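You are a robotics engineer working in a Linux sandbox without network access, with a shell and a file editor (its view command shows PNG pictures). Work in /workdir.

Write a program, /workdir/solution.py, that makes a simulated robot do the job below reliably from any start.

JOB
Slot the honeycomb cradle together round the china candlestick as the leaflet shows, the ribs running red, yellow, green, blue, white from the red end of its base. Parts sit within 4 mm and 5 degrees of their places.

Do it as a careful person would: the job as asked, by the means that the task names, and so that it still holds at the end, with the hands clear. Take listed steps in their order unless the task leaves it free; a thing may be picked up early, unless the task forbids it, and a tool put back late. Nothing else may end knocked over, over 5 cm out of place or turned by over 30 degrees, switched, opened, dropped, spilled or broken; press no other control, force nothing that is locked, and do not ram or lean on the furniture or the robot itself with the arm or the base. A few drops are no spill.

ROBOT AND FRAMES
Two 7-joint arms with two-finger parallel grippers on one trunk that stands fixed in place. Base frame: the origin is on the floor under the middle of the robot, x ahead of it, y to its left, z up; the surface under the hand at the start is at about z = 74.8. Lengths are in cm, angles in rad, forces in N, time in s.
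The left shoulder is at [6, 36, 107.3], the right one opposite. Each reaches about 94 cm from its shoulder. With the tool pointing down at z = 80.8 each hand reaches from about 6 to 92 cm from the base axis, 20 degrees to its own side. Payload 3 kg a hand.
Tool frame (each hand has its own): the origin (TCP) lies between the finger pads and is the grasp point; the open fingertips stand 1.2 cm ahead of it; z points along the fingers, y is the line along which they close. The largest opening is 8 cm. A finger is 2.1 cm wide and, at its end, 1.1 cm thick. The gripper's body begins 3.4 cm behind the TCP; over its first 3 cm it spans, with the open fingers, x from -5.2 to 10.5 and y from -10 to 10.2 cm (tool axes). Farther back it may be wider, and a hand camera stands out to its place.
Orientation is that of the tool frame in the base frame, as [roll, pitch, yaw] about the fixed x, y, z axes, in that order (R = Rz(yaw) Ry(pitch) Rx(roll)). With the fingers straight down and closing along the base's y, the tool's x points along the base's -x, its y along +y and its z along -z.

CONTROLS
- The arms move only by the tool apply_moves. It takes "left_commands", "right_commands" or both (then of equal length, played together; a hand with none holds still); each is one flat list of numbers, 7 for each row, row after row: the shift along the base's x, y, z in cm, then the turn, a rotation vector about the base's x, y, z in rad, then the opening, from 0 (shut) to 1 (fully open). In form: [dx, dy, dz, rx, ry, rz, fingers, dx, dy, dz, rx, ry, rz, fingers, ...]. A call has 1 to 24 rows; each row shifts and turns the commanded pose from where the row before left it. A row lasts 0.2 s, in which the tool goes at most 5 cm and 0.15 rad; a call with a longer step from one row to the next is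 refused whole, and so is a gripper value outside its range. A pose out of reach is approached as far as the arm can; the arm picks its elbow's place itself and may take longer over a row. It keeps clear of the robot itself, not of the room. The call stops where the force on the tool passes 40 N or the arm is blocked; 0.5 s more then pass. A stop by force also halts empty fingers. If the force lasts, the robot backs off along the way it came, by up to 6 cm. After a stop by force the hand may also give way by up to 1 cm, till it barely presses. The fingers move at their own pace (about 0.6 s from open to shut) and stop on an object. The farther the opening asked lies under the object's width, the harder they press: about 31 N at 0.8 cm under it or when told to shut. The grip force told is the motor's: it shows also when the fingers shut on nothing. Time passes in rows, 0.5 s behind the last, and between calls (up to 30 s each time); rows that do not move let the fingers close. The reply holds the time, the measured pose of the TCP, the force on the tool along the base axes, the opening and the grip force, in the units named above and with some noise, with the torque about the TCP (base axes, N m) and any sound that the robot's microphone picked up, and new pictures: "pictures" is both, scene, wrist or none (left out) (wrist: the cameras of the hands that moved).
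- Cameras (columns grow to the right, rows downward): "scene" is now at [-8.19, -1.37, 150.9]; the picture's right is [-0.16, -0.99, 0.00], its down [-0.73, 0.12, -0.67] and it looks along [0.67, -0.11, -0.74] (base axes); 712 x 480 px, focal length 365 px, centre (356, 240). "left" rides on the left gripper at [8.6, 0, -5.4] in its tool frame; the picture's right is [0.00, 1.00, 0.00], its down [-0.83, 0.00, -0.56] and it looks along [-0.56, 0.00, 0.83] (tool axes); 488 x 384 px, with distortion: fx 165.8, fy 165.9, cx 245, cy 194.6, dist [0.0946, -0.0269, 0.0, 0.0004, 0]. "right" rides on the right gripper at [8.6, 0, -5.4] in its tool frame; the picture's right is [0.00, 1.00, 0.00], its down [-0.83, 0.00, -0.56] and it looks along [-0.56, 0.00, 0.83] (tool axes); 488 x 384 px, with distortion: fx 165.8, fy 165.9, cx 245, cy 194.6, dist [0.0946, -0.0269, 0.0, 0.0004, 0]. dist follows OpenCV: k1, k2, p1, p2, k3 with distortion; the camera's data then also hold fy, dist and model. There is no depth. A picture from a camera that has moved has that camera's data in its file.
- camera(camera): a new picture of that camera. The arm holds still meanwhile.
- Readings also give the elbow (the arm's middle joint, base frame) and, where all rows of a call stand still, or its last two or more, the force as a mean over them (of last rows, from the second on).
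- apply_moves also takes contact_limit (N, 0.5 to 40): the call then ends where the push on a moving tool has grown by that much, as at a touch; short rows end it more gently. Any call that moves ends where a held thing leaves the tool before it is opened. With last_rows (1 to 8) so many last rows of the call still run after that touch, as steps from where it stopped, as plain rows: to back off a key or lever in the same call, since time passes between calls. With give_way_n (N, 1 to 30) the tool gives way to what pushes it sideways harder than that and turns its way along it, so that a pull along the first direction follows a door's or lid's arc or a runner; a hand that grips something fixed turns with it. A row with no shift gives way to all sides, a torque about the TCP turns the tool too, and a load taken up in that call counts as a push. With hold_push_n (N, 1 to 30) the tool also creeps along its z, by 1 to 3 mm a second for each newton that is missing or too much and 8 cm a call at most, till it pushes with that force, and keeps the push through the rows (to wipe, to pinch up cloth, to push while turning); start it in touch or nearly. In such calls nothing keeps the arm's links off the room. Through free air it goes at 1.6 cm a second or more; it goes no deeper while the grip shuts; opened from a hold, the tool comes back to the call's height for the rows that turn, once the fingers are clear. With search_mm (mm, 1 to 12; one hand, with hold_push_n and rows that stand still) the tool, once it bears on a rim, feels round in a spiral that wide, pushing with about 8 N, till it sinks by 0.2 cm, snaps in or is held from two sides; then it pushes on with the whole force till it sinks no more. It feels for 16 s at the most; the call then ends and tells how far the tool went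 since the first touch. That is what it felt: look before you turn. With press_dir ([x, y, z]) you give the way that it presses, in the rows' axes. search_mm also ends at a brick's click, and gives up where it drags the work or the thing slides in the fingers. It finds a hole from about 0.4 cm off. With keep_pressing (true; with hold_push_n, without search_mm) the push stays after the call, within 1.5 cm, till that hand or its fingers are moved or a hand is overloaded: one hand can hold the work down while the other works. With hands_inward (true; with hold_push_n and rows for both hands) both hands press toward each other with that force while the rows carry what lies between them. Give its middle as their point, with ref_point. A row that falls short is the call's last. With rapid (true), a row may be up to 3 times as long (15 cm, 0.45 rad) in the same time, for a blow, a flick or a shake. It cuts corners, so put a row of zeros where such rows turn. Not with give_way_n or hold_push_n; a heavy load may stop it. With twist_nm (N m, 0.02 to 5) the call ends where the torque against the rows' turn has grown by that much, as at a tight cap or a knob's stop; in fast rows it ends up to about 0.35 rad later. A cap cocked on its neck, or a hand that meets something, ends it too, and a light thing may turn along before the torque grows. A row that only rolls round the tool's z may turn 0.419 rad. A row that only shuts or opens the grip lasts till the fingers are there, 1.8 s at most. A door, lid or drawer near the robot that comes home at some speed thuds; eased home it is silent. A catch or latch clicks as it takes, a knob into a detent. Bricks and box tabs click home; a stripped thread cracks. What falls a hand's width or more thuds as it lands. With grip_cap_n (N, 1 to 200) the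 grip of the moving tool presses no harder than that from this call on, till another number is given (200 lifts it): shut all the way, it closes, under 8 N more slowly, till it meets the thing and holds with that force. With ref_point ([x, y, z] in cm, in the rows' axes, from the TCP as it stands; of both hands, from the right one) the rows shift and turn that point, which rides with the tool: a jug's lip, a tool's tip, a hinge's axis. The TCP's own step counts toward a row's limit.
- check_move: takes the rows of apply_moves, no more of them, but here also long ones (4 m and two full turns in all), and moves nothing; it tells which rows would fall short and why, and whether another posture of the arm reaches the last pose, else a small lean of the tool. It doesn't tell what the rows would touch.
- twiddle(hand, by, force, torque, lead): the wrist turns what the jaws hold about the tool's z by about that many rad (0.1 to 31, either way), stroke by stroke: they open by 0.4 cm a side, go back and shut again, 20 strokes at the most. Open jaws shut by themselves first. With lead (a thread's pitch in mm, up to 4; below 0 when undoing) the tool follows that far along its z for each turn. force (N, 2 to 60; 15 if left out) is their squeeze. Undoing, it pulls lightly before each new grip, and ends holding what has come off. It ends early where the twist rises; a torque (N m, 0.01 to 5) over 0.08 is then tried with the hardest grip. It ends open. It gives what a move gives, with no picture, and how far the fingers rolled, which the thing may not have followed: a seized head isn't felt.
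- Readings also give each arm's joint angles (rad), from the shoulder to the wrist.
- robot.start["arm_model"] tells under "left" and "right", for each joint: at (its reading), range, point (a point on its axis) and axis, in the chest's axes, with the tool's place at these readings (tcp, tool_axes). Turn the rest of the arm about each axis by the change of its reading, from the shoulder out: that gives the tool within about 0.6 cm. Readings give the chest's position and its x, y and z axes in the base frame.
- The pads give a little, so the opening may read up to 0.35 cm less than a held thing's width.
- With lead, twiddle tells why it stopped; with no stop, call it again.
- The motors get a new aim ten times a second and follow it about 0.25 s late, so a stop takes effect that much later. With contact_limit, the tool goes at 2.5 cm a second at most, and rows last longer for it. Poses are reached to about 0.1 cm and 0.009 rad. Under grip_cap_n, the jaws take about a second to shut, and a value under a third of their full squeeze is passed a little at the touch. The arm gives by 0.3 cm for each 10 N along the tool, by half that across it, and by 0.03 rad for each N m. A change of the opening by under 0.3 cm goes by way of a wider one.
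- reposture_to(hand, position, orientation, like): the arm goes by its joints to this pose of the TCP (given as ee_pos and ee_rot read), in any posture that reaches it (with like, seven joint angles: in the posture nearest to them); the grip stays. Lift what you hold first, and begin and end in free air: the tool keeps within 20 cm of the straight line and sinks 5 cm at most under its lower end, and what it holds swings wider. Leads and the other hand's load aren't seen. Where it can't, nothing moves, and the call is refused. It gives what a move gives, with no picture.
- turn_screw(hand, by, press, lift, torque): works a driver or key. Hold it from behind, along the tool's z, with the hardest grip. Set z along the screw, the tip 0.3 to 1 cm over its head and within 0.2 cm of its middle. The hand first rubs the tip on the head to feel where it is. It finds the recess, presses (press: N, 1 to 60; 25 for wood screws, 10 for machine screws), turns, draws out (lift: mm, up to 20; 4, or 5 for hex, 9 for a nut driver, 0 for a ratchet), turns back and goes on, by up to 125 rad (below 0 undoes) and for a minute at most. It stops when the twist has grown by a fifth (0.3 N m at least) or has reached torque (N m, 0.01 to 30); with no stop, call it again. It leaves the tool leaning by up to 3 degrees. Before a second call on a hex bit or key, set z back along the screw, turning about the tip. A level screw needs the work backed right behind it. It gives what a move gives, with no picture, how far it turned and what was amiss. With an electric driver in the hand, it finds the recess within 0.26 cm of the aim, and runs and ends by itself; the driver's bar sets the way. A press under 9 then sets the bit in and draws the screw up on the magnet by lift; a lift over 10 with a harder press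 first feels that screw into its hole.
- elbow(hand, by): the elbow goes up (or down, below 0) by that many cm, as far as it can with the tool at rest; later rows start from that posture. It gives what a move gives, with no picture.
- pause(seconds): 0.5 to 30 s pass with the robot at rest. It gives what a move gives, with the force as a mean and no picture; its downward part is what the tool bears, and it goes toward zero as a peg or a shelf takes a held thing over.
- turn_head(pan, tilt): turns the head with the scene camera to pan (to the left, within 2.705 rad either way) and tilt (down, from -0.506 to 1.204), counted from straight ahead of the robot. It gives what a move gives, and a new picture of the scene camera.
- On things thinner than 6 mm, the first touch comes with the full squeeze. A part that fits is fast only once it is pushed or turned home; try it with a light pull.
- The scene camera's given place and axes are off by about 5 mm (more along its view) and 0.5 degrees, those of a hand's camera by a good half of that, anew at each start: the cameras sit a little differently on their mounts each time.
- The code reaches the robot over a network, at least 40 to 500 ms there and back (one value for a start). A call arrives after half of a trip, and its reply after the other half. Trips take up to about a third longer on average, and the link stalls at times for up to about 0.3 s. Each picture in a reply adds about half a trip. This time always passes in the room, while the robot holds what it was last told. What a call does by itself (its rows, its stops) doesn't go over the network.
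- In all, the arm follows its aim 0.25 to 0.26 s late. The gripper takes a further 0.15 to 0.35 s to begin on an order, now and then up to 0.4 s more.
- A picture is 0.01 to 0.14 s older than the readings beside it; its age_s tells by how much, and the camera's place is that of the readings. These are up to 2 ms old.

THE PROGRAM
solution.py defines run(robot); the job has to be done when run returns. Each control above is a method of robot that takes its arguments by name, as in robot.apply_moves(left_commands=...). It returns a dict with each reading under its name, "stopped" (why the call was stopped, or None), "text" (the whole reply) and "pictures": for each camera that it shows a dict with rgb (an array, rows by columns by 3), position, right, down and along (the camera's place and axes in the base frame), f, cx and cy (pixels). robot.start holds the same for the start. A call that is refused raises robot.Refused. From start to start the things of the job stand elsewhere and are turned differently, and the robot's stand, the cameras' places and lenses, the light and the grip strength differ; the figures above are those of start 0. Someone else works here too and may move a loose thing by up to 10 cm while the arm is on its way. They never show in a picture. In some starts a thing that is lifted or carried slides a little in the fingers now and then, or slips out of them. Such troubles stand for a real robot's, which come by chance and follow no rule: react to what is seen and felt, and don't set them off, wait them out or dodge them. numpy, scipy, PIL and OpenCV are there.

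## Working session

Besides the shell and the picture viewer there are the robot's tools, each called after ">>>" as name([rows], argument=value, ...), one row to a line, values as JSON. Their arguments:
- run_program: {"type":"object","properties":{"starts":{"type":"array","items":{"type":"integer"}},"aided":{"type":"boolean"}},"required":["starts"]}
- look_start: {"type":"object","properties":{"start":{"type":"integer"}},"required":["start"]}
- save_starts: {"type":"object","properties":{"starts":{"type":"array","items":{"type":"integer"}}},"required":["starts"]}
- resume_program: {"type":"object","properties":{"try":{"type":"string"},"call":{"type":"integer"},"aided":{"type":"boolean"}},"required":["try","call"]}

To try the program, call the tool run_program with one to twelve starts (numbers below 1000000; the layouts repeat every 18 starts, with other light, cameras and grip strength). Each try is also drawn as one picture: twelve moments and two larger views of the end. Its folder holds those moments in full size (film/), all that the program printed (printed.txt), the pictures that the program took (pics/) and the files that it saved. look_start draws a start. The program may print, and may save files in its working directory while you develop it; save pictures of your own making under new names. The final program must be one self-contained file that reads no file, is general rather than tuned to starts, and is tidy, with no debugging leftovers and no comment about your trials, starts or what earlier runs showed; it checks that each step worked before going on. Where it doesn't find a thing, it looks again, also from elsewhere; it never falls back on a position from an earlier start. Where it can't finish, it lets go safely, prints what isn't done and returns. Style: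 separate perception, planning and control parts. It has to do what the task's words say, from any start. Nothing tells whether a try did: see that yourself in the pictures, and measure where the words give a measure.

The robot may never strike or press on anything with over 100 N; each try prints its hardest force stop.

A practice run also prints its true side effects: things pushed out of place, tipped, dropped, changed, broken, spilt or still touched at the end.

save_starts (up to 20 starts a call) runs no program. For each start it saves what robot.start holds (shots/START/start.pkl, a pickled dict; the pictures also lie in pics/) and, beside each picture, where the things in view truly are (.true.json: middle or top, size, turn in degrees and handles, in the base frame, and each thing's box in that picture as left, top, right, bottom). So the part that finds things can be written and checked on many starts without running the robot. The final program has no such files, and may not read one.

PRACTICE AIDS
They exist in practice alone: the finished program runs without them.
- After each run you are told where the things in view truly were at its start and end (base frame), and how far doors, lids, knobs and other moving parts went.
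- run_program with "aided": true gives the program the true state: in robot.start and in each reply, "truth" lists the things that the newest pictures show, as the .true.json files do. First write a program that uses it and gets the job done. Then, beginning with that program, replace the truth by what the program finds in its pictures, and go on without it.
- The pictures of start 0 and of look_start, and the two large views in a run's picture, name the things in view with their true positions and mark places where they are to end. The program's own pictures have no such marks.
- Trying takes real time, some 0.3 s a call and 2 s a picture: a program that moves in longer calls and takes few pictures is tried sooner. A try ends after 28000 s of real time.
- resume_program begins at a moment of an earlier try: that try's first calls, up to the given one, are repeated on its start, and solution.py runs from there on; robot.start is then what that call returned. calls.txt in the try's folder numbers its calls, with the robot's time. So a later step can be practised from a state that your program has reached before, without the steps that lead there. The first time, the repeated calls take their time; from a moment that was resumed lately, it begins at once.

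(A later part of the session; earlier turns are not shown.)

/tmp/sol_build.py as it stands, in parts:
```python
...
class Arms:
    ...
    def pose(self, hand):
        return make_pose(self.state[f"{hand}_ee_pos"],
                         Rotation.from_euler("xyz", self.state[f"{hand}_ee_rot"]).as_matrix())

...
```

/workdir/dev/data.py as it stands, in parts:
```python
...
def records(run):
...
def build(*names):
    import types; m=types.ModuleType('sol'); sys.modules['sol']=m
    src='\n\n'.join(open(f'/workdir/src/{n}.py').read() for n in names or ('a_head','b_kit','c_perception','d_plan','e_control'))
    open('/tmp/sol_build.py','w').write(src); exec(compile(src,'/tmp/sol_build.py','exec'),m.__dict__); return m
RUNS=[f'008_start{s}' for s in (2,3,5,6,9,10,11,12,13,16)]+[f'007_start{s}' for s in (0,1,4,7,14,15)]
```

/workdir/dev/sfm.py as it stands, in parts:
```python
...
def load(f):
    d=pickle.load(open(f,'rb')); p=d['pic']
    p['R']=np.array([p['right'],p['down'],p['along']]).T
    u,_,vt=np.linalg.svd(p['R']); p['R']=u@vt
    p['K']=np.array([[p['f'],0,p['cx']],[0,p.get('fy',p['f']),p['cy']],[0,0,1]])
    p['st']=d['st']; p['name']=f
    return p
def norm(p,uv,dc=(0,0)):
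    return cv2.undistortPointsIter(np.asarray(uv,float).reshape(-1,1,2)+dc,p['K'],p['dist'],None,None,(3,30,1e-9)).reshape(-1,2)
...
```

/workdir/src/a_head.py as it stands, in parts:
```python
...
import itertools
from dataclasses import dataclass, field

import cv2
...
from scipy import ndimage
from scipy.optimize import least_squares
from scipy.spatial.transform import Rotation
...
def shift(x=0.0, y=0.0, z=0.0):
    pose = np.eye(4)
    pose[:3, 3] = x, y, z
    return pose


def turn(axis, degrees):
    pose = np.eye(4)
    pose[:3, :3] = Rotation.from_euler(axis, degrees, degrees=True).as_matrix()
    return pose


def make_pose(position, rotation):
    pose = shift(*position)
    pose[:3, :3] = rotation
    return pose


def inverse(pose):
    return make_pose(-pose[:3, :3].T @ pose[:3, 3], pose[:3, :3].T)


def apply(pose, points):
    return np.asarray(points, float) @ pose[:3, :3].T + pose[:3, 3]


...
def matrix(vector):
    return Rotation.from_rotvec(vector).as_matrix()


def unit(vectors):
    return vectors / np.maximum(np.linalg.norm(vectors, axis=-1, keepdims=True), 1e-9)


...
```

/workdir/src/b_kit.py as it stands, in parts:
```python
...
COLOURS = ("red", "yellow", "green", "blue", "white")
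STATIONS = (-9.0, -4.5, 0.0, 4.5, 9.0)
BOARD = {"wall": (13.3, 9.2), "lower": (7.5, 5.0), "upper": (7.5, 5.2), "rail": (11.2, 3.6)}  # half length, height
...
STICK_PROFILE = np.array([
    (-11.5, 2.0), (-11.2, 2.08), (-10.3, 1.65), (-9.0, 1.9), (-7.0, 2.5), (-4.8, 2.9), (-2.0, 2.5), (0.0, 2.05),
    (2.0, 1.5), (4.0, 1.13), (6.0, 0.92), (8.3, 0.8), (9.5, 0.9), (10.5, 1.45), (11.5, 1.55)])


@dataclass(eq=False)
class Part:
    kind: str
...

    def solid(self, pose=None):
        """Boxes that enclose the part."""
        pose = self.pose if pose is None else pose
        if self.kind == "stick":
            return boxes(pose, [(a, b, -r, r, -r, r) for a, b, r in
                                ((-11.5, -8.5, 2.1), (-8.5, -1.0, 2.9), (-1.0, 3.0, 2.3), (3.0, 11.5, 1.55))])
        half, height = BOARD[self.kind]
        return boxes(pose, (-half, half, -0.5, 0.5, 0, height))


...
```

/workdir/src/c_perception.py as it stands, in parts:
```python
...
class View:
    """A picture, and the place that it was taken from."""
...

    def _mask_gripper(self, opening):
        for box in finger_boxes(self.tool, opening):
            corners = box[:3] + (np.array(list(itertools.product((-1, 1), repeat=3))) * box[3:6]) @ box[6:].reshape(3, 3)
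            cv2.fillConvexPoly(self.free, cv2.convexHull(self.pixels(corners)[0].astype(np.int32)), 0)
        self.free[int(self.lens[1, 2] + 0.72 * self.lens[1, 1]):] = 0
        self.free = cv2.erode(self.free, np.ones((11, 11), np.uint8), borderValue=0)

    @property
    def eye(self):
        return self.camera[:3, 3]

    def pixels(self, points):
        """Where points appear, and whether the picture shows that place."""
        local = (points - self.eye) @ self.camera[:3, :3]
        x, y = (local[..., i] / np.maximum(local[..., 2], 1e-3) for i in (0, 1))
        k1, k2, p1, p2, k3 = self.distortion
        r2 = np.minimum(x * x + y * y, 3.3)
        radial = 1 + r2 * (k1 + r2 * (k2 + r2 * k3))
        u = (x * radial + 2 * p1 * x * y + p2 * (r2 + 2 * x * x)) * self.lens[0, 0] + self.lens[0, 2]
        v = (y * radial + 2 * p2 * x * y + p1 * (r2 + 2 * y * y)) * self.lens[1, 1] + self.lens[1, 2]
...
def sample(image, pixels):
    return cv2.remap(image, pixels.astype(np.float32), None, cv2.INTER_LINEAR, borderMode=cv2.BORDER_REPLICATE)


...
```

```bash
cd /workdir && python3 - <<'E'
p='src/b_kit.py'; s=open(p).read()
i=s.index('@dataclass(eq=False)\nclass Part')
shapes='''BOWS = dict(zip(COLOURS, (2.0, 2.95, 2.3, 1.35, 0.9)))  # radii of the ribs' cut-outs
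TAPE = 5.85, 2.4  # where a rib's tapes begin, counted from its middle, and how far down they reach


def outline(kind, colour):
    """The corners of a board's face."""
    half, height = BOARD[kind]

    def notches(places, depth):
        return [(place + x, z) for place in places for x, z in
                ((-0.85, 0), (-0.55, 0.3), (-0.55, depth), (0.55, depth), (0.55, 0.3), (0.85, 0))]

    bow = [(-BOWS.get(colour, 0) * np.cos(a), BOWS.get(colour, 0) * np.sin(a)) for a in np.linspace(0, np.pi, 9)]
    bottom, top = {"wall": ([], notches(STATIONS, 7.2)), "lower": (notches((-5, 5), 2.0), bow),
                   "upper": (bow, notches((-2.8, 2.8), 0.9)), "rail": (notches(STATIONS, 1.3), [])}[kind]
    return np.array([(-half, 0), *bottom, (half, 0), (half, height), *[(-x, height - z) for x, z in top],
                     (-half, height)])


class Shape:
    """The edges of a thing, as points with directions, and the room that it fills."""

    def __init__(self, lines, bounds):
        self.bounds, points, directions = np.array(bounds, float), [], []
        for a, b in ((np.array(a, float), np.array(b, float)) for line in lines for a, b in zip(line, line[1:])):
            count = int(np.linalg.norm(b - a) / 0.3)
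            points += [a + (k + 0.5) / count * (b - a) for k in range(count)]
            directions += [unit(b - a)] * count
        self.points, self.directions = np.array(points), np.array(directions)

    def edges(self, eye):
        """Points on the edges, each with the way across the edge as seen from the eye."""
        across = np.cross(self.directions, unit(self.points - eye))
        plain = np.linalg.norm(across, axis=1) > 0.25
        return self.points[plain], unit(across[plain])

    def contains(self, points):
        return np.ones(points.shape[:-1], bool)

    def hides(self, points, eye):
        """Which of the points lie behind the thing."""
        ways = np.where(np.abs(eye - points) < 1e-6, 1e-6, eye - points)
        cuts = (self.bounds[:, None] + [[[0.02]], [[-0.02]]] - points) / ways
        enter, leave = np.maximum(cuts.min(0).max(1), 0), np.minimum(cuts.max(0).min(1), 1)
        hidden = leave > enter
        steps = np.linspace(enter[hidden], leave[hidden], 14, axis=1)[..., None]
        hidden[hidden] = self.contains(points[hidden, None] + steps * ways[hidden, None]).any(1)
        return hidden


class BoardShape(Shape):
    def __init__(self, kind, colour):
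        half, height = BOARD[kind]
        corners = outline(kind, colour)
        lines = [[(x, y, z) for x, z in (*corners, corners[0])] for y in (-0.5, 0.5)]
        lines += [[(x, -0.5, z), (x, 0.5, z)] for x, z in corners if z in (0, height)]
        for end in (-1, 1) if colour else ():
            inner, low = end * TAPE[0], height - TAPE[1]
            lines.append([(inner, -0.5, height), (inner, -0.5, low), (end * half, -0.5, low), (end * half, 0.5, low),
                          (inner, 0.5, low), (inner, 0.5, height), (inner, -0.5, height)])
        super().__init__(lines, [(-half, -0.5, 0), (half, 0.5, height)])
        face = np.zeros((int(height * 50) + 1, int(half * 100) + 1), np.uint8)
        cv2.fillPoly(face, [np.int32((corners + (half, 0)) * 50)], 1)
        self.face = cv2.erode(face, np.ones((5, 5), np.uint8)) > 0

    def contains(self, points):
        cells = ((points - self.bounds[0]) * 50).astype(int)
        return self.face[cells[..., 2], cells[..., 0]]


class StickShape(Shape):
    def __init__(self):
        self.radius = PchipInterpolator(*STICK_PROFILE.T)
        rings = [[(x, r * np.cos(a), r * np.sin(a)) for a in np.linspace(0, 2 * np.pi, 21)]
                 for x, r in STICK_PROFILE[[0, -1]]]
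        super().__init__(rings, [(-11.5, -3, -3), (11.5, 3, 3)])

    def edges(self, eye):
        x = np.tile(np.arange(-11.3, 11.4, 0.2), 2)
        radius, slope = self.radius(x), self.radius(x, 1)
        cosine = (radius + slope * (eye[0] - x)) / np.hypot(*eye[1:])
        angle = np.arctan2(eye[2], eye[1]) + np.repeat((1, -1), len(x) // 2) * np.arccos(np.clip(cosine, -1, 1))
        points = np.column_stack([x, radius * np.cos(angle), radius * np.sin(angle)])[np.abs(cosine) < 1]
        across = unit(np.column_stack([-slope, np.cos(angle), np.sin(angle)]))[np.abs(cosine) < 1]
        return (np.vstack(both) for both in zip(super().edges(eye), (points, across)))

    def contains(self, points):
        return np.hypot(points[..., 1], points[..., 2]) < np.interp(points[..., 0], *STICK_PROFILE.T) - 0.12


def base_shape():
    def rectangle(x0, x1, y0, y1, z):
        return [(x0, y0, z), (x1, y0, z), (x1, y1, z), (x0, y1, z), (x0, y0, z)]

    lines = [rectangle(-14.5, 14.5, -8.5, 8.5, 0), rectangle(-14.25, -11.75, -3.2, 3.2, 0)]
    return Shape(lines, [(-14.5, -8.5, -1.5), (14.5, 8.5, 0)])


@cache
def shape_of(kind, colour):
    return {"base": base_shape, "stick": StickShape}[kind]() if kind not in BOARD else BoardShape(kind, colour)


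'''
s=s[:i]+shapes+s[i:]
s=s.replace('''(10.5, 1.45), (11.5, 1.55)])


BOWS''','''(10.5, 1.45), (11.5, 1.55)])
BOWS''')
s=s.replace('''    def solid(self, pose=None):''','''    @property
    def shape(self):
        return shape_of(self.kind, self.colour)

    def solid(self, pose=None):''')
open(p,'w').write(s)
p='src/a_head.py'; s=open(p).read()
s=s.replace("from dataclasses import dataclass, field\n","from dataclasses import dataclass, field, replace\nfrom functools import cache\n").replace("from scipy.optimize","from scipy.interpolate import PchipInterpolator\nfrom scipy.optimize")
open(p,'w').write(s)
E
cat >> src/c_perception.py <<'E'


class EdgeScan:
    """How strongly the views show edges beside the visible edges of some parts, across each of them."""

    def __init__(self, parts, views, others, reach):
        self.offsets = np.arange(-reach, reach + 0.1, 0.5)  # in pixels
        rows = [self._scan(part, view, [*parts, *others]) + (k, n)
                for k, part in enumerate(parts) for n, view in enumerate(views)]
        self.points, self.across, self.strength = (np.concatenate([row[i] for row in rows]) for i in range(3))
        self.part, self.view = (np.concatenate([np.full(len(row[0]), row[i]) for row in rows]) for i in (3, 4))

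    def _scan(self, part, view, things):
        points, across = part.shape.edges(apply(inverse(part.pose), view.eye))
        points, across = apply(part.pose, points), across @ part.pose[:3, :3].T
        shown = view.pixels(points)[1]
        for thing in things:
            local = inverse(thing.pose)
            shown[shown] = ~thing.shape.hides(apply(local, points[shown]), apply(local, view.eye))
        points, across = points[shown], across[shown]
        if not len(points):
            return points, across, np.zeros((0, len(self.offsets)))
        at = view.pixels(points)[0]
        along = unit(view.pixels(points + 0.01 * np.cross(across, unit(points - view.eye)))[0] - at)
        normal = along[:, ::-1] * (1, -1)
        pixels_per_cm = ((view.pixels(points + 0.01 * across)[0] - at) * normal).sum(1) * 100
        steps = np.arange(self.offsets[0] - 0.5, self.offsets[-1] + 0.6, 0.5)
        line = at[:, None] + steps[:, None] * normal[:, None]
        tones = np.mean([sample(view.tones, line + aside * along[:, None]) for aside in (-1.2, 0, 1.2)], axis=0)
        change = tones[:, 2:] - tones[:, :-2]
        change = np.linalg.norm(2 * change - change.mean(2, keepdims=True), axis=2)
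        return points, across * pixels_per_cm[:, None], change / (change + 0.12)

    def levers(self, frame, rows=slice(None)):
        """Pixels that each point moves across its edge for a shift (cm) and a turn (rad) in a frame's axes."""
        across = self.across[rows] @ frame[:3, :3]
        return np.hstack([across, np.cross(apply(inverse(frame), self.points[rows]), across)])

    def score(self, moves):
        """The mean strength under the points when they are moved by so many pixels, for each column of moves."""
        cells = np.clip(np.rint((moves - self.offsets[0]) * 2), 0, len(self.offsets) - 1).astype(int)
        return np.take_along_axis(self.strength, cells, 1).mean(0)

    def nearest(self, within):
        """For each point, the offset of the best edge near it and how much to trust that."""
        left, middle, right = self.strength[:, :-2], self.strength[:, 1:-1], self.strength[:, 2:]
        worth = middle * (middle > left) * (middle >= right) * np.exp(-0.5 * (self.offsets[1:-1] / within) ** 2)
        best = np.arange(len(worth)), worth.argmax(1)
        bend = np.minimum(left[best] + right[best] - 2 * middle[best], -1e-6)
        return self.offsets[1:-1][best[1]] + np.clip(0.25 * (left[best] - right[best]) / bend, -0.25, 0.25), worth[best]


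def moved(pose, change):
    return pose @ make_pose(change[:3], matrix(change[3:]))


def adjust(groups, views, others, play, with_mounts=()):
    """Moves groups of parts, each as one body, till their edges lie on those in the views.

    play gives how far a group is expected to be off along and about the axes of its first part.  with_mounts
    lists sets of views from one hand, whose camera's pose on the tool is then adjusted too."""
    parts = [part for group in groups for part in group]
    group_of = np.array([k for k, group in enumerate(groups) for _ in group])
    bodies = len(groups) + len(with_mounts)
    stiffness = np.concatenate([1 / np.square(play)] * len(groups) + [np.repeat((4, 1e4), 3)] * len(with_mounts))
    total = np.zeros(6 * bodies)
    for within in (1.5, 1.1, 0.8, 0.6):
        scan = EdgeScan(parts, views, others, 4)
        offsets, trust = scan.nearest(within)
        levers = np.zeros((len(offsets), bodies, 6))
        for k, group in enumerate(groups):
            rows = group_of[scan.part] == k
            levers[rows, k] = scan.levers(group[0].pose, rows)
        for k, shared in enumerate(with_mounts, len(groups)):
            for view in shared:
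                rows = scan.view == views.index(view)
                levers[rows, k] = -scan.levers(view.camera, rows)
        levers, change = levers.reshape(len(offsets), 6 * bodies), np.zeros(6 * bodies)
        for _ in range(4):
            weights = 0.5 * trust / (1 + ((offsets - levers @ change) / (0.6 * within)) ** 2)
            change = np.linalg.solve(levers.T @ (weights[:, None] * levers) + np.diag(stiffness),
                                     levers.T @ (weights * offsets) - stiffness * total)
        total += change
        for group, step in zip(groups, change.reshape(-1, 6)):
            motion = moved(group[0].pose, step) @ inverse(group[0].pose)
            for part in group:
                part.pose = motion @ part.pose
        for shared, step in zip(with_mounts, change.reshape(-1, 6)[len(groups):]):
            for view in shared:
                view.camera = moved(view.camera, step)
E
cat > dev/util.py <<'E'
from data import *
S=build()
KIND={'wall':'wall','lower':'lower','upper':'upper','rail':'rail','candlestick':'stick','cradle base':'base'}
def kind_of(t):
    for k,v in KIND.items():
        if k in t['name']: return v,(t['name'].split('-')[0] if 'taped' in t['name'] else '')
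def truth_pose(t):
    c=t['centre']
    if 'cand' in t['name'] or 'base' in t['name']: return S.shift(*c)@S.turn('z',-90)
    return S.shift(c[0],c[1],c[2]-t['size'][2]/2)@S.turn('z',t['yaw'])
def truth_parts(R,upto=None,since=0):
    """truth of all things as of record number upto (positions persist when unseen)"""
    known=[]
    for r in R[since:upto]:
        for key in {kind_of(t) for t in r['truth'] or [] if kind_of(t)}:
            new=[S.Part(*key,truth_pose(t)) for t in r['truth'] if kind_of(t)==key]
            old=[p for p in known if (p.kind,p.colour)==key]; n=2 if key[0] in('wall','rail') else 1
            old.sort(key=lambda p:-min(np.linalg.norm(p.pose[:3,3]-q.pose[:3,3]) for q in new))
            known=[p for p in known if (p.kind,p.colour)!=key]+new+old[:n-len(new)]
    return known
def overlay(view,parts,others=(),scale=3):
    im=cv2.resize(np.clip(view.image*1.15,0,255).astype(np.uint8),None,fx=scale,fy=scale,interpolation=cv2.INTER_CUBIC)
    sc=S.EdgeScan(parts,[view],others,1)
    for u,v in view.pixels(sc.points)[0]: cv2.circle(im,(int((u+.5)*scale),int((v+.5)*scale)),1,(0,255,255),-1)
    return im
E
cat > dev/t_ba.py <<'E'
import sys,time; sys.path.insert(0,'/workdir/dev')
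from util import *
cal=pickle.load(open('/workdir/dev/cal.pkl','rb')); out={}
for run in sys.argv[1:] or RUNS:
    R=records(run); n=max(k for k,r in enumerate(R) if r['tag']=='survey')+1
    V={h:[S.View(r['pic'],r['tool'],r['width'],cal[run,h][0]) for r in R if r['cam']==h and r['tag']=='survey'] for h in S.HANDS}
    P=truth_parts(R,n); T=[p.pose.copy() for p in P]; t=time.time()
    for _ in range(2): S.adjust([[p] for p in P],V['left']+V['right'],[],(0.5,0.5,0.5,0.03,0.03,0.03),list(V.values()))
    E=np.array([p.pose[:3,3]-q[:3,3] for p,q in zip(P,T)])
    for h in S.HANDS: out[run,h]=(S.inverse(V[h][0].tool)@V[h][0].camera,cal[run,h][1])
    print(run,len(P),'dmount',[(out[run,h][0]-cal[run,h][0])[:3,3] for h in S.HANDS],' '.join(k+str(E[[p.kind==k for p in P]].mean(0)) for k in ('base','wall','rail','lower','upper','stick')),'%.0fs'%(time.time()-t))
pickle.dump(out,open('/workdir/dev/cal2.pkl','wb'))
E
python3 dev/t_ba.py
```

```text
008_start2 16 dmount [array([-0.01, -0.09, -0.28]), array([ 0.03, -0.01,  0.05])] base[0.01 0.03 0.  ] wall[-0.08 -0.04  0.12] rail[ 0.01 -0.02  0.  ] lower[ 0.05  0.06 -0.02] upper[ 0.01 -0.03 -0.03] stick[-0.   -0.09 -0.13] 18s
008_start3 16 dmount [array([ 0.12, -0.  ,  0.04]), array([-0.05, -0.03, -0.13])] base[0.02 0.04 0.01] wall[-0.02  0.04 -0.2 ] rail[ 0.07  0.07 -0.05] lower[ 0.03  0.05 -0.05] upper[ 0.04 -0.05 -0.08] stick[ 0.03 -0.04 -0.06] 16s
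008_start5 16 dmount [array([-0.  , -0.  ,  0.02]), array([0.2 , 0.02, 0.24])] base[ 0.01  0.04 -0.01] wall[-0.01  0.03  0.07] rail[-0.01  0.02 -0.01] lower[ 0.04  0.02 -0.06] upper[ 0.03 -0.05 -0.09] stick[-0.01 -0.07 -0.1 ] 16s
008_start6 16 dmount [array([-0.03, -0.01, -0.05]), array([ 0.06, -0.07,  0.01])] base[0.02 0.04 0.02] wall[ 0.12  0.07 -0.1 ] rail[ 0.1   0.02 -0.04] lower[ 0.01  0.03 -0.04] upper[ 0.03  0.01 -0.  ] stick[-0.02 -0.01 -0.01] 18s
008_start9 16 dmount [array([ 0.05,  0.03, -0.01]), array([0.08, 0.06, 0.08])] base[0.01 0.07 0.03] wall[ 0.05  0.07 -0.08] rail[ 0.11  0.02 -0.08] lower[ 0.03  0.09 -0.05] upper[ 0.06 -0.05 -0.1 ] stick[ 0.02 -0.06 -0.1 ] 23s
008_start10 16 dmount [array([-0.06, -0.  , -0.39]), array([-0.02, -0.03,  0.34])] base[0.01 0.03 0.04] wall[ 0.14  0.11 -0.06] rail[0.01 0.05 0.03] lower[ 0.01  0.07 -0.09] upper[ 0.08 -0.   -0.17] stick[-0.03 -0.02  0.05] 18s
008_start11 16 dmount [array([ 0.  , -0.01, -0.  ]), array([-0.18, -0.05, -0.08])] base[0.   0.04 0.05] wall[ 0.02  0.06 -0.19] rail[ 0.09  0.07 -0.07] lower[ 0.02  0.04 -0.04] upper[ 0.03 -0.03 -0.06] stick[-0.01 -0.04  0.03] 17s
008_start12 16 dmount [array([ 0.05,  0.01, -0.05]), array([ 0.01, -0.04,  0.02])] base[0.   0.05 0.04] wall[ 0.07  0.04 -0.08] rail[ 0.1   0.04 -0.02] lower[-0.02  0.01  0.02] upper[ 0.02 -0.03 -0.02] stick[-0.01 -0.04  0.03] 14s
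008_start13 16 dmount [array([ 0.01, -0.01, -0.17]), array([0.06, 0.01, 0.09])] base[0.01 0.03 0.03] wall[-0.02  0.02  0.11] rail[-0.01  0.02  0.01] lower[ 0.03  0.01 -0.01] upper[ 0.01 -0.02  0.01] stick[-0.02 -0.07  0.02] 16s
008_start16 16 dmount [array([ 0.09, -0.01,  0.41]), array([-0.01, -0.02,  0.  ])] base[0.01 0.07 0.02] wall[ 0.06  0.05 -0.11] rail[ 0.11  0.07 -0.15] lower[ 0.04  0.04 -0.15] upper[ 0.02 -0.03 -0.08] stick[ 0.02  0.   -0.04] 19s
007_start0 16 dmount [array([-0.06,  0.01,  0.08]), array([-0.08, -0.04, -0.06])] base[ 0.01  0.02 -0.03] wall[-0.03  0.02 -0.09] rail[ 0.02 -0.03 -0.09] lower[-0.01  0.02 -0.03] upper[ 0.02  0.01 -0.07] stick[ 0.01 -0.04 -0.07] 15s
007_start1 16 dmount [array([-0.03, -0.01, -0.07]), array([ 0.08, -0.05, -0.26])] base[-0.02  0.04  0.04] wall[ 0.01  0.   -0.14] rail[ 0.2  -0.01  0.04] lower[-0.03  0.    0.01] upper[-0.04  0.03  0.06] stick[ 0.01 -0.04 -0.03] 15s
007_start4 16 dmount [array([0.05, 0.12, 0.09]), array([ 0.05, -0.07, -0.12])] base[0.   0.03 0.03] wall[ 0.    0.06 -0.12] rail[ 0.01 -0.01 -0.05] lower[-0.03  0.03 -0.05] upper[ 0.06 -0.01 -0.01] stick[-0.01 -0.05 -0.  ] 13s
007_start7 16 dmount [array([-0.04, -0.01,  0.01]), array([-0.09,  0.01, -0.19])] base[-0.01  0.01 -0.02] wall[ 0.05  0.01 -0.05] rail[ 0.06 -0.01 -0.07] lower[-0.03  0.03 -0.05] upper[-0.01  0.01  0.01] stick[-0.03 -0.05 -0.04] 15s
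007_start14 16 dmount [array([-0.05, -0.02,  0.13]), array([-0.03,  0.01, -0.22])] base[-0.03  0.    0.03] wall[-0.12  0.02 -0.12] rail[ 0.02 -0.02 -0.03] lower[-0.03  0.02 -0.04] upper[ 0.01 -0.03 -0.  ] stick[-0.03 -0.04  0.03] 19s
007_start15 16 dmount [array([-0.07,  0.06, -0.08]), array([-0.02, -0.07, -0.16])] base[-0.02  0.08  0.07] wall[-0.06  0.07 -0.1 ] rail[ 0.07  0.07 -0.01] lower[-0.03  0.05  0.02] upper[ 0.01 -0.02  0.06] stick[-0.   -0.01 -0.02] 18s
```

```bash
cd /workdir && ls -la . src dev runs | head -120 && wc -l src/*.py dev/*.py
```

```text
.:
total 68
drwxr-xr-x  9 agent agent  4096 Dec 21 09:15 .
drwxr-xr-x 22 root  root   4096 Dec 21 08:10 ..
drwxr-xr-x  2 agent agent  4096 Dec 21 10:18 dev
drwxr-xr-x  2 agent agent  4096 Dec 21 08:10 pics
drwxr-xr-x 30 agent agent  4096 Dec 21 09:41 runs
drwxr-xr-x 20 agent agent  4096 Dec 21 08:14 shots
-rw-r--r--  1 agent agent 30738 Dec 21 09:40 solution.py
drwxr-xr-x  2 agent agent  4096 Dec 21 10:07 src
drwxr-xr-x  3 agent agent  4096 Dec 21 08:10 start0
drwxr-xr-x  2 agent agent  4096 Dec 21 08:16 v

dev:
total 680
drwxr-xr-x 2 agent agent   4096 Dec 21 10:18 .
drwxr-xr-x 9 agent agent   4096 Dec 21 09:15 ..
-rw-r--r-- 1 agent agent   1082 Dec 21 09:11 board.py
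-rw-r--r-- 1 agent agent 285223 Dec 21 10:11 cal.pkl
-rw-r--r-- 1 agent agent    176 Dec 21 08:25 cal0_left.npy
-rw-r--r-- 1 agent agent    176 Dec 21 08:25 cal0_right.npy
-rw-r--r-- 1 agent agent 285257 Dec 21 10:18 cal2.pkl
-rw-r--r-- 1 agent agent   1225 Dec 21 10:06 data.py
-rw-r--r-- 1 agent agent   1581 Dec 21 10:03 elbow.py
-rw-r--r-- 1 agent agent   5365 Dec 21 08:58 exp6.py
-rw-r--r-- 1 agent agent   7500 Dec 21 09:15 job7.py
-rw-r--r-- 1 agent agent   7825 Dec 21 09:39 job8.py
-rw-r--r-- 1 agent agent   1596 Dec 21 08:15 lib0.py
-rw-r--r-- 1 agent agent   2848 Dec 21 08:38 lib1.py
-rw-r--r-- 1 agent agent   3713 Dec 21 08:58 lib2.py
-rw-r--r-- 1 agent agent   1298 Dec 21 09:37 logshow.py
-rwxr-xr-x 1 agent agent    110 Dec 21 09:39 mk.sh
-rw-r--r-- 1 agent agent   1903 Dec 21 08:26 ortho.py
-rw-r--r-- 1 agent agent   1692 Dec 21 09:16 plantest.py
-rw-r--r-- 1 agent agent   1688 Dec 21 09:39 recorder.py
-rw-r--r-- 1 agent agent   2841 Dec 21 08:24 sfm.py
-rw-r--r-- 1 agent agent   1001 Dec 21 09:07 shelf.py
-rw-r--r-- 1 agent agent    802 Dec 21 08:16 show.py
-rw-r--r-- 1 agent agent   1231 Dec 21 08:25 t1.py
-rw-r--r-- 1 agent agent    515 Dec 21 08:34 t2.py
-rw-r--r-- 1 agent agent    973 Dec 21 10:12 t_ba.py
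-rw-r--r-- 1 agent agent    552 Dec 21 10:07 t_cal.py
-rw-r--r-- 1 agent agent    454 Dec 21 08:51 tl.py
-rw-r--r-- 1 agent agent   1423 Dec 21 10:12 util.py

runs:
total 120
drwxr-xr-x 30 agent agent 4096 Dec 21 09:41 .
drwxr-xr-x  9 agent agent 4096 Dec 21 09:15 ..
drwxr-xr-x  4 agent agent 4096 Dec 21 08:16 002_start0
drwxr-xr-x  4 agent agent 4096 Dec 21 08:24 003_start0
drwxr-xr-x  4 agent agent 4096 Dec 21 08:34 004_start0
drwxr-xr-x  4 agent agent 4096 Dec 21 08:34 004_start18
drwxr-xr-x  4 agent agent 4096 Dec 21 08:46 005_start10
drwxr-xr-x  4 agent agent 4096 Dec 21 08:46 005_start13
drwxr-xr-x  4 agent agent 4096 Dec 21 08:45 005_start17
drwxr-xr-x  4 agent agent 4096 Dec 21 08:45 005_start5
drwxr-xr-x  4 agent agent 4096 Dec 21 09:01 006_start1
drwxr-xr-x  4 agent agent 4096 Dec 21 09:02 006_start17
drwxr-xr-x  4 agent agent 4096 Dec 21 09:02 006_start2
drwxr-xr-x  4 agent agent 4096 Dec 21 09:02 006_start5
drwxr-xr-x  4 agent agent 4096 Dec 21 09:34 007_start0
drwxr-xr-x  4 agent agent 4096 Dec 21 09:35 007_start1
drwxr-xr-x  4 agent agent 4096 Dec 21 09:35 007_start14
drwxr-xr-x  4 agent agent 4096 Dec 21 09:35 007_start15
drwxr-xr-x  4 agent agent 4096 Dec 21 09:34 007_start4
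drwxr-xr-x  4 agent agent 4096 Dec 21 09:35 007_start7
drwxr-xr-x  4 agent agent 4096 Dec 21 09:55 008_start10
drwxr-xr-x  4 agent agent 4096 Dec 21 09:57 008_start11
drwxr-xr-x  4 agent agent 4096 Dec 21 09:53 008_start12
drwxr-xr-x  4 agent agent 4096 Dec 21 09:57 008_start13
drwxr-xr-x  4 agent agent 4096 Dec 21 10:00 008_start16
drwxr-xr-x  4 agent agent 4096 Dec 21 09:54 008_start2
drwxr-xr-x  4 agent agent 4096 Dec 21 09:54 008_start3
drwxr-xr-x  4 agent agent 4096 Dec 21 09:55 008_start5
drwxr-xr-x  4 agent agent 4096 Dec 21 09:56 008_start6
drwxr-xr-x  4 agent agent 4096 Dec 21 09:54 008_start9

src:
total 52
drwxr-xr-x 2 agent agent  4096 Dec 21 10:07 .
drwxr-xr-x 9 agent agent  4096 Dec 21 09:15 ..
-rw-r--r-- 1 agent agent  3341 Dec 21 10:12 a_head.py
-rw-r--r-- 1 agent agent  8472 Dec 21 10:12 b_kit.py
-rw-r--r-- 1 agent agent 11337 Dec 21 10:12 c_perception.py
-rw-r--r-- 1 agent agent 10615 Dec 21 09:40 d_plan.py
-rw-r--r-- 1 agent agent  4006 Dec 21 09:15 e_control.py
  105 src/a_head.py
  180 src/b_kit.py
  202 src/c_perception.py
  208 src/d_plan.py
   85 src/e_control.py
   15 dev/board.py
   19 dev/data.py
   22 dev/elbow.py
   87 dev/exp6.py
  122 dev/job7.py
  128 dev/job8.py
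   32 dev/lib0.py
   53 dev/lib1.py
   70 dev/lib2.py
   24 dev/logshow.py
   33 dev/ortho.py
   23 dev/plantest.py
   29 dev/recorder.py
   50 dev/sfm.py
   15 dev/shelf.py
   16 dev/show.py
   20 dev/t1.py
    9 dev/t2.py
   12 dev/t_ba.py
   12 dev/t_cal.py
   13 dev/tl.py
   25 dev/util.py
 1609 total
```

```bash
cd /workdir && cat src/a_head.py src/b_kit.py
```

```text
"""Slot the honeycomb cradle together round the china candlestick.

Lengths are in cm and angles in degrees unless a name says otherwise.  A pose is a 4 x 4 matrix in the
robot's base frame.  The file has five sections: geometry, the kit, perception, planning and control,
followed by the job that ties them together.
"""
import itertools
from dataclasses import dataclass, field, replace
from functools import cache

import cv2
import numpy as np
from scipy import ndimage
from scipy.interpolate import PchipInterpolator
from scipy.optimize import least_squares
from scipy.spatial.transform import Rotation

HANDS = ("left", "right")
SIDE = {"left": 1, "right": -1}


class GiveUp(Exception):
    """The job cannot be carried on."""


# ======================================================================================================
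# Geometry
# ======================================================================================================

def shift(x=0.0, y=0.0, z=0.0):
    pose = np.eye(4)
    pose[:3, 3] = x, y, z
    return pose


def turn(axis, degrees):
    pose = np.eye(4)
    pose[:3, :3] = Rotation.from_euler(axis, degrees, degrees=True).as_matrix()
    return pose


def make_pose(position, rotation):
    pose = shift(*position)
    pose[:3, :3] = rotation
    return pose


def inverse(pose):
    return make_pose(-pose[:3, :3].T @ pose[:3, 3], pose[:3, :3].T)


def apply(pose, points):
    return np.asarray(points, float) @ pose[:3, :3].T + pose[:3, 3]


def raised(pose, height):
    return shift(z=height) @ pose


def rotvec(rotation):
    return Rotation.from_matrix(rotation).as_rotvec()


def matrix(vector):
    return Rotation.from_rotvec(vector).as_matrix()


def unit(vectors):
    return vectors / np.maximum(np.linalg.norm(vectors, axis=-1, keepdims=True), 1e-9)


def heading(vector):
    return np.degrees(np.arctan2(vector[1], vector[0]))


DOWN = turn("y", 180)  # fingers straight down, closing along y, the camera on the robot's side


def boxes(pose, spans):
    """Boxes given as (x0, x1, y0, y1, z0, z1) in a frame, as rows of centre, half sizes and axes."""
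    spans = np.reshape(np.asarray(spans, float), (-1, 3, 2))
    axes = np.tile(pose[:3, :3].T.ravel(), (len(spans), 1))
    return np.hstack([apply(pose, spans.mean(2)), np.diff(spans)[..., 0] / 2, axes])


def gap(first, second, far=3.0):
    """The least clearance between two sets of boxes, below zero where they overlap, at most far."""
    if not len(first) or not len(second):
        return far
    bounds = [np.einsum("ni,nij->nj", b[:, 3:6], np.abs(b[:, 6:]).reshape(-1, 3, 3)) for b in (first, second)]
    apart = np.abs(first[:, None, :3] - second[:, :3]) - bounds[0][:, None] - bounds[1]
    i, j = np.nonzero(apart.max(2) < far)
    if not len(i):
        return far
    a, b = first[i], second[j]
    axes_a, axes_b = a[:, 6:].reshape(-1, 3, 3), b[:, 6:].reshape(-1, 3, 3)
    crossed = unit(np.cross(axes_a[:, :, None], axes_b[:, None]).reshape(-1, 9, 3))
    normals = np.concatenate([axes_a, axes_b, crossed], 1)
    clear = np.abs(normals @ (a[:, :3] - b[:, :3])[..., None])
    for box, axes in ((a, axes_a), (b, axes_b)):
        clear -= np.abs(normals @ axes.transpose(0, 2, 1)) @ box[:, 3:6, None]
    clear[np.linalg.norm(normals, axis=2) < 0.5] = -np.inf
    return min(far, clear.max(1).min())


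# ======================================================================================================
# The kit: shapes of the parts and their places in the cradle
# ======================================================================================================
# The cradle's frame lies in the middle of the base's top, x from the red end to the white end, z up.
# A board's frame lies in the middle of its lower edge, x along it, y across it, z up.
# The candlestick's frame lies in the middle of its axis, x from the foot to the socket.

COLOURS = ("red", "yellow", "green", "blue", "white")
STATIONS = (-9.0, -4.5, 0.0, 4.5, 9.0)
BOARD = {"wall": (13.3, 9.2), "lower": (7.5, 5.0), "upper": (7.5, 5.2), "rail": (11.2, 3.6)}  # half length, height
BENCH_LEVEL, RACK_LEVEL = -2.3, -1.5  # heights from the base's top
STICK_PROFILE = np.array([
    (-11.5, 2.0), (-11.2, 2.08), (-10.3, 1.65), (-9.0, 1.9), (-7.0, 2.5), (-4.8, 2.9), (-2.0, 2.5), (0.0, 2.05),
    (2.0, 1.5), (4.0, 1.13), (6.0, 0.92), (8.3, 0.8), (9.5, 0.9), (10.5, 1.45), (11.5, 1.55)])
BOWS = dict(zip(COLOURS, (2.0, 2.95, 2.3, 1.35, 0.9)))  # radii of the ribs' cut-outs
TAPE = 5.85, 2.4  # where a rib's tapes begin, counted from its middle, and how far down they reach


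def outline(kind, colour):
    """The corners of a board's face."""
    half, height = BOARD[kind]

    def notches(places, depth):
        return [(place + x, z) for place in places for x, z in
                ((-0.85, 0), (-0.55, 0.3), (-0.55, depth), (0.55, depth), (0.55, 0.3), (0.85, 0))]

    bow = [(-BOWS.get(colour, 0) * np.cos(a), BOWS.get(colour, 0) * np.sin(a)) for a in np.linspace(0, np.pi, 9)]
    bottom, top = {"wall": ([], notches(STATIONS, 7.2)), "lower": (notches((-5, 5), 2.0), bow),
                   "upper": (bow, notches((-2.8, 2.8), 0.9)), "rail": (notches(STATIONS, 1.3), [])}[kind]
    return np.array([(-half, 0), *bottom, (half, 0), (half, height), *[(-x, height - z) for x, z in top],
                     (-half, height)])


class Shape:
    """The edges of a thing, as points with directions, and the room that it fills."""

    def __init__(self, lines, bounds):
        self.bounds, points, directions = np.array(bounds, float), [], []
        for a, b in ((np.array(a, float), np.array(b, float)) for line in lines for a, b in zip(line, line[1:])):
            count = int(np.linalg.norm(b - a) / 0.3)
            points += [a + (k + 0.5) / count * (b - a) for k in range(count)]
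            directions += [unit(b - a)] * count
        self.points, self.directions = np.array(points), np.array(directions)

    def edges(self, eye):
        """Points on the edges, each with the way across the edge as seen from the eye."""
        across = np.cross(self.directions, unit(self.points - eye))
        plain = np.linalg.norm(across, axis=1) > 0.25
        return self.points[plain], unit(across[plain])

    def contains(self, points):
        return np.ones(points.shape[:-1], bool)

    def hides(self, points, eye):
        """Which of the points lie behind the thing."""
        ways = np.where(np.abs(eye - points) < 1e-6, 1e-6, eye - points)
        cuts = (self.bounds[:, None] + [[[0.02]], [[-0.02]]] - points) / ways
        enter, leave = np.maximum(cuts.min(0).max(1), 0), np.minimum(cuts.max(0).min(1), 1)
        hidden = leave > enter
        steps = np.linspace(enter[hidden], leave[hidden], 14, axis=1)[..., None]
        hidden[hidden] = self.contains(points[hidden, None] + steps * ways[hidden, None]).any(1)
        return hidden


class BoardShape(Shape):
    def __init__(self, kind, colour):
        half, height = BOARD[kind]
        corners = outline(kind, colour)
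        lines = [[(x, y, z) for x, z in (*corners, corners[0])] for y in (-0.5, 0.5)]
        lines += [[(x, -0.5, z), (x, 0.5, z)] for x, z in corners if z in (0, height)]
        for end in (-1, 1) if colour else ():
            inner, low = end * TAPE[0], height - TAPE[1]
            lines.append([(inner, -0.5, height), (inner, -0.5, low), (end * half, -0.5, low), (end * half, 0.5, low),
                          (inner, 0.5, low), (inner, 0.5, height), (inner, -0.5, height)])
        super().__init__(lines, [(-half, -0.5, 0), (half, 0.5, height)])
        face = np.zeros((int(height * 50) + 1, int(half * 100) + 1), np.uint8)
        cv2.fillPoly(face, [np.int32((corners + (half, 0)) * 50)], 1)
        self.face = cv2.erode(face, np.ones((5, 5), np.uint8)) > 0

    def contains(self, points):
        cells = ((points - self.bounds[0]) * 50).astype(int)
        return self.face[cells[..., 2], cells[..., 0]]


class StickShape(Shape):
    def __init__(self):
        self.radius = PchipInterpolator(*STICK_PROFILE.T)
        rings = [[(x, r * np.cos(a), r * np.sin(a)) for a in np.linspace(0, 2 * np.pi, 21)]
                 for x, r in STICK_PROFILE[[0, -1]]]
        super().__init__(rings, [(-11.5, -3, -3), (11.5, 3, 3)])

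    def edges(self, eye):
        x = np.tile(np.arange(-11.3, 11.4, 0.2), 2)
        radius, slope = self.radius(x), self.radius(x, 1)
        cosine = (radius + slope * (eye[0] - x)) / np.hypot(*eye[1:])
        angle = np.arctan2(eye[2], eye[1]) + np.repeat((1, -1), len(x) // 2) * np.arccos(np.clip(cosine, -1, 1))
        points = np.column_stack([x, radius * np.cos(angle), radius * np.sin(angle)])[np.abs(cosine) < 1]
        across = unit(np.column_stack([-slope, np.cos(angle), np.sin(angle)]))[np.abs(cosine) < 1]
        return (np.vstack(both) for both in zip(super().edges(eye), (points, across)))

    def contains(self, points):
        return np.hypot(points[..., 1], points[..., 2]) < np.interp(points[..., 0], *STICK_PROFILE.T) - 0.12


def base_shape():
    def rectangle(x0, x1, y0, y1, z):
        return [(x0, y0, z), (x1, y0, z), (x1, y1, z), (x0, y1, z), (x0, y0, z)]

    lines = [rectangle(-14.5, 14.5, -8.5, 8.5, 0), rectangle(-14.25, -11.75, -3.2, 3.2, 0)]
    return Shape(lines, [(-14.5, -8.5, -1.5), (14.5, 8.5, 0)])


@cache
def shape_of(kind, colour):
    return {"base": base_shape, "stick": StickShape}[kind]() if kind not in BOARD else BoardShape(kind, colour)


@dataclass(eq=False)
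class Part:
    kind: str
    colour: str = ""
    pose: np.ndarray = None
    seated: bool = False

    @property
    def name(self):
        names = {"wall": "side wall", "lower": "lower rib", "upper": "upper rib", "rail": "top rail",
                 "stick": "candlestick"}
        return f"{self.colour} {names[self.kind]}".strip()

    @property
    def shape(self):
        return shape_of(self.kind, self.colour)

    def solid(self, pose=None):
        """Boxes that enclose the part."""
        pose = self.pose if pose is None else pose
        if self.kind == "stick":
            return boxes(pose, [(a, b, -r, r, -r, r) for a, b, r in
                                ((-11.5, -8.5, 2.1), (-8.5, -1.0, 2.9), (-1.0, 3.0, 2.3), (3.0, 11.5, 1.55))])
        half, height = BOARD[self.kind]
        return boxes(pose, (-half, half, -0.5, 0.5, 0, height))


def seats(kind, colour=""):
    """The places of this kind of part in the cradle's frame."""
    if kind == "wall":
        return [shift(y=5.0), shift(y=-5.0)]
    if kind == "rail":
        return [shift(y=2.8, z=8.0), shift(y=-2.8, z=8.0)]
    if kind == "stick":
        return [shift(z=5.0)]
    return [shift(STATIONS[COLOURS.index(colour)], 0, 5.0 if kind == "upper" else 0.0) @ turn("z", 90)]


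@dataclass
class Bench:
    """What is known of the work place."""
    cradle: np.ndarray = None
    parts: list = field(default_factory=list)
    fixtures: list = field(default_factory=list)

    @property
    def level(self):
        return self.cradle[2, 3]

    def spot(self, ahead, left, up):
        """A point counted from the base's middle, along the robot's axes."""
        return self.cradle[:3, 3] + (ahead, left, up)

    def obstacles(self, without=None):
        """Boxes of all that stands on the bench.  The space beside the bench's rear part counts as taken."""
        room = boxes(shift(*self.cradle[:3, 3]), [
            (-16, 60, -43, 43, -8, BENCH_LEVEL), (2, 60, 44, 90, -8, 70), (2, 60, -90, -50, -8, 70)])
        base = boxes(self.cradle, [(-16.5, 16.5, -10.5, 10.5, BENCH_LEVEL, 0), (10.8, 13.8, -6, 6, 0, 1.5),
                                   (-13.8, -10.8, -6, 6, 0, 1.5)])
        parts = [p.solid() for p in self.parts if p is not without and p.pose is not None]
        return np.vstack([room, base, *self.fixtures, *parts])
```

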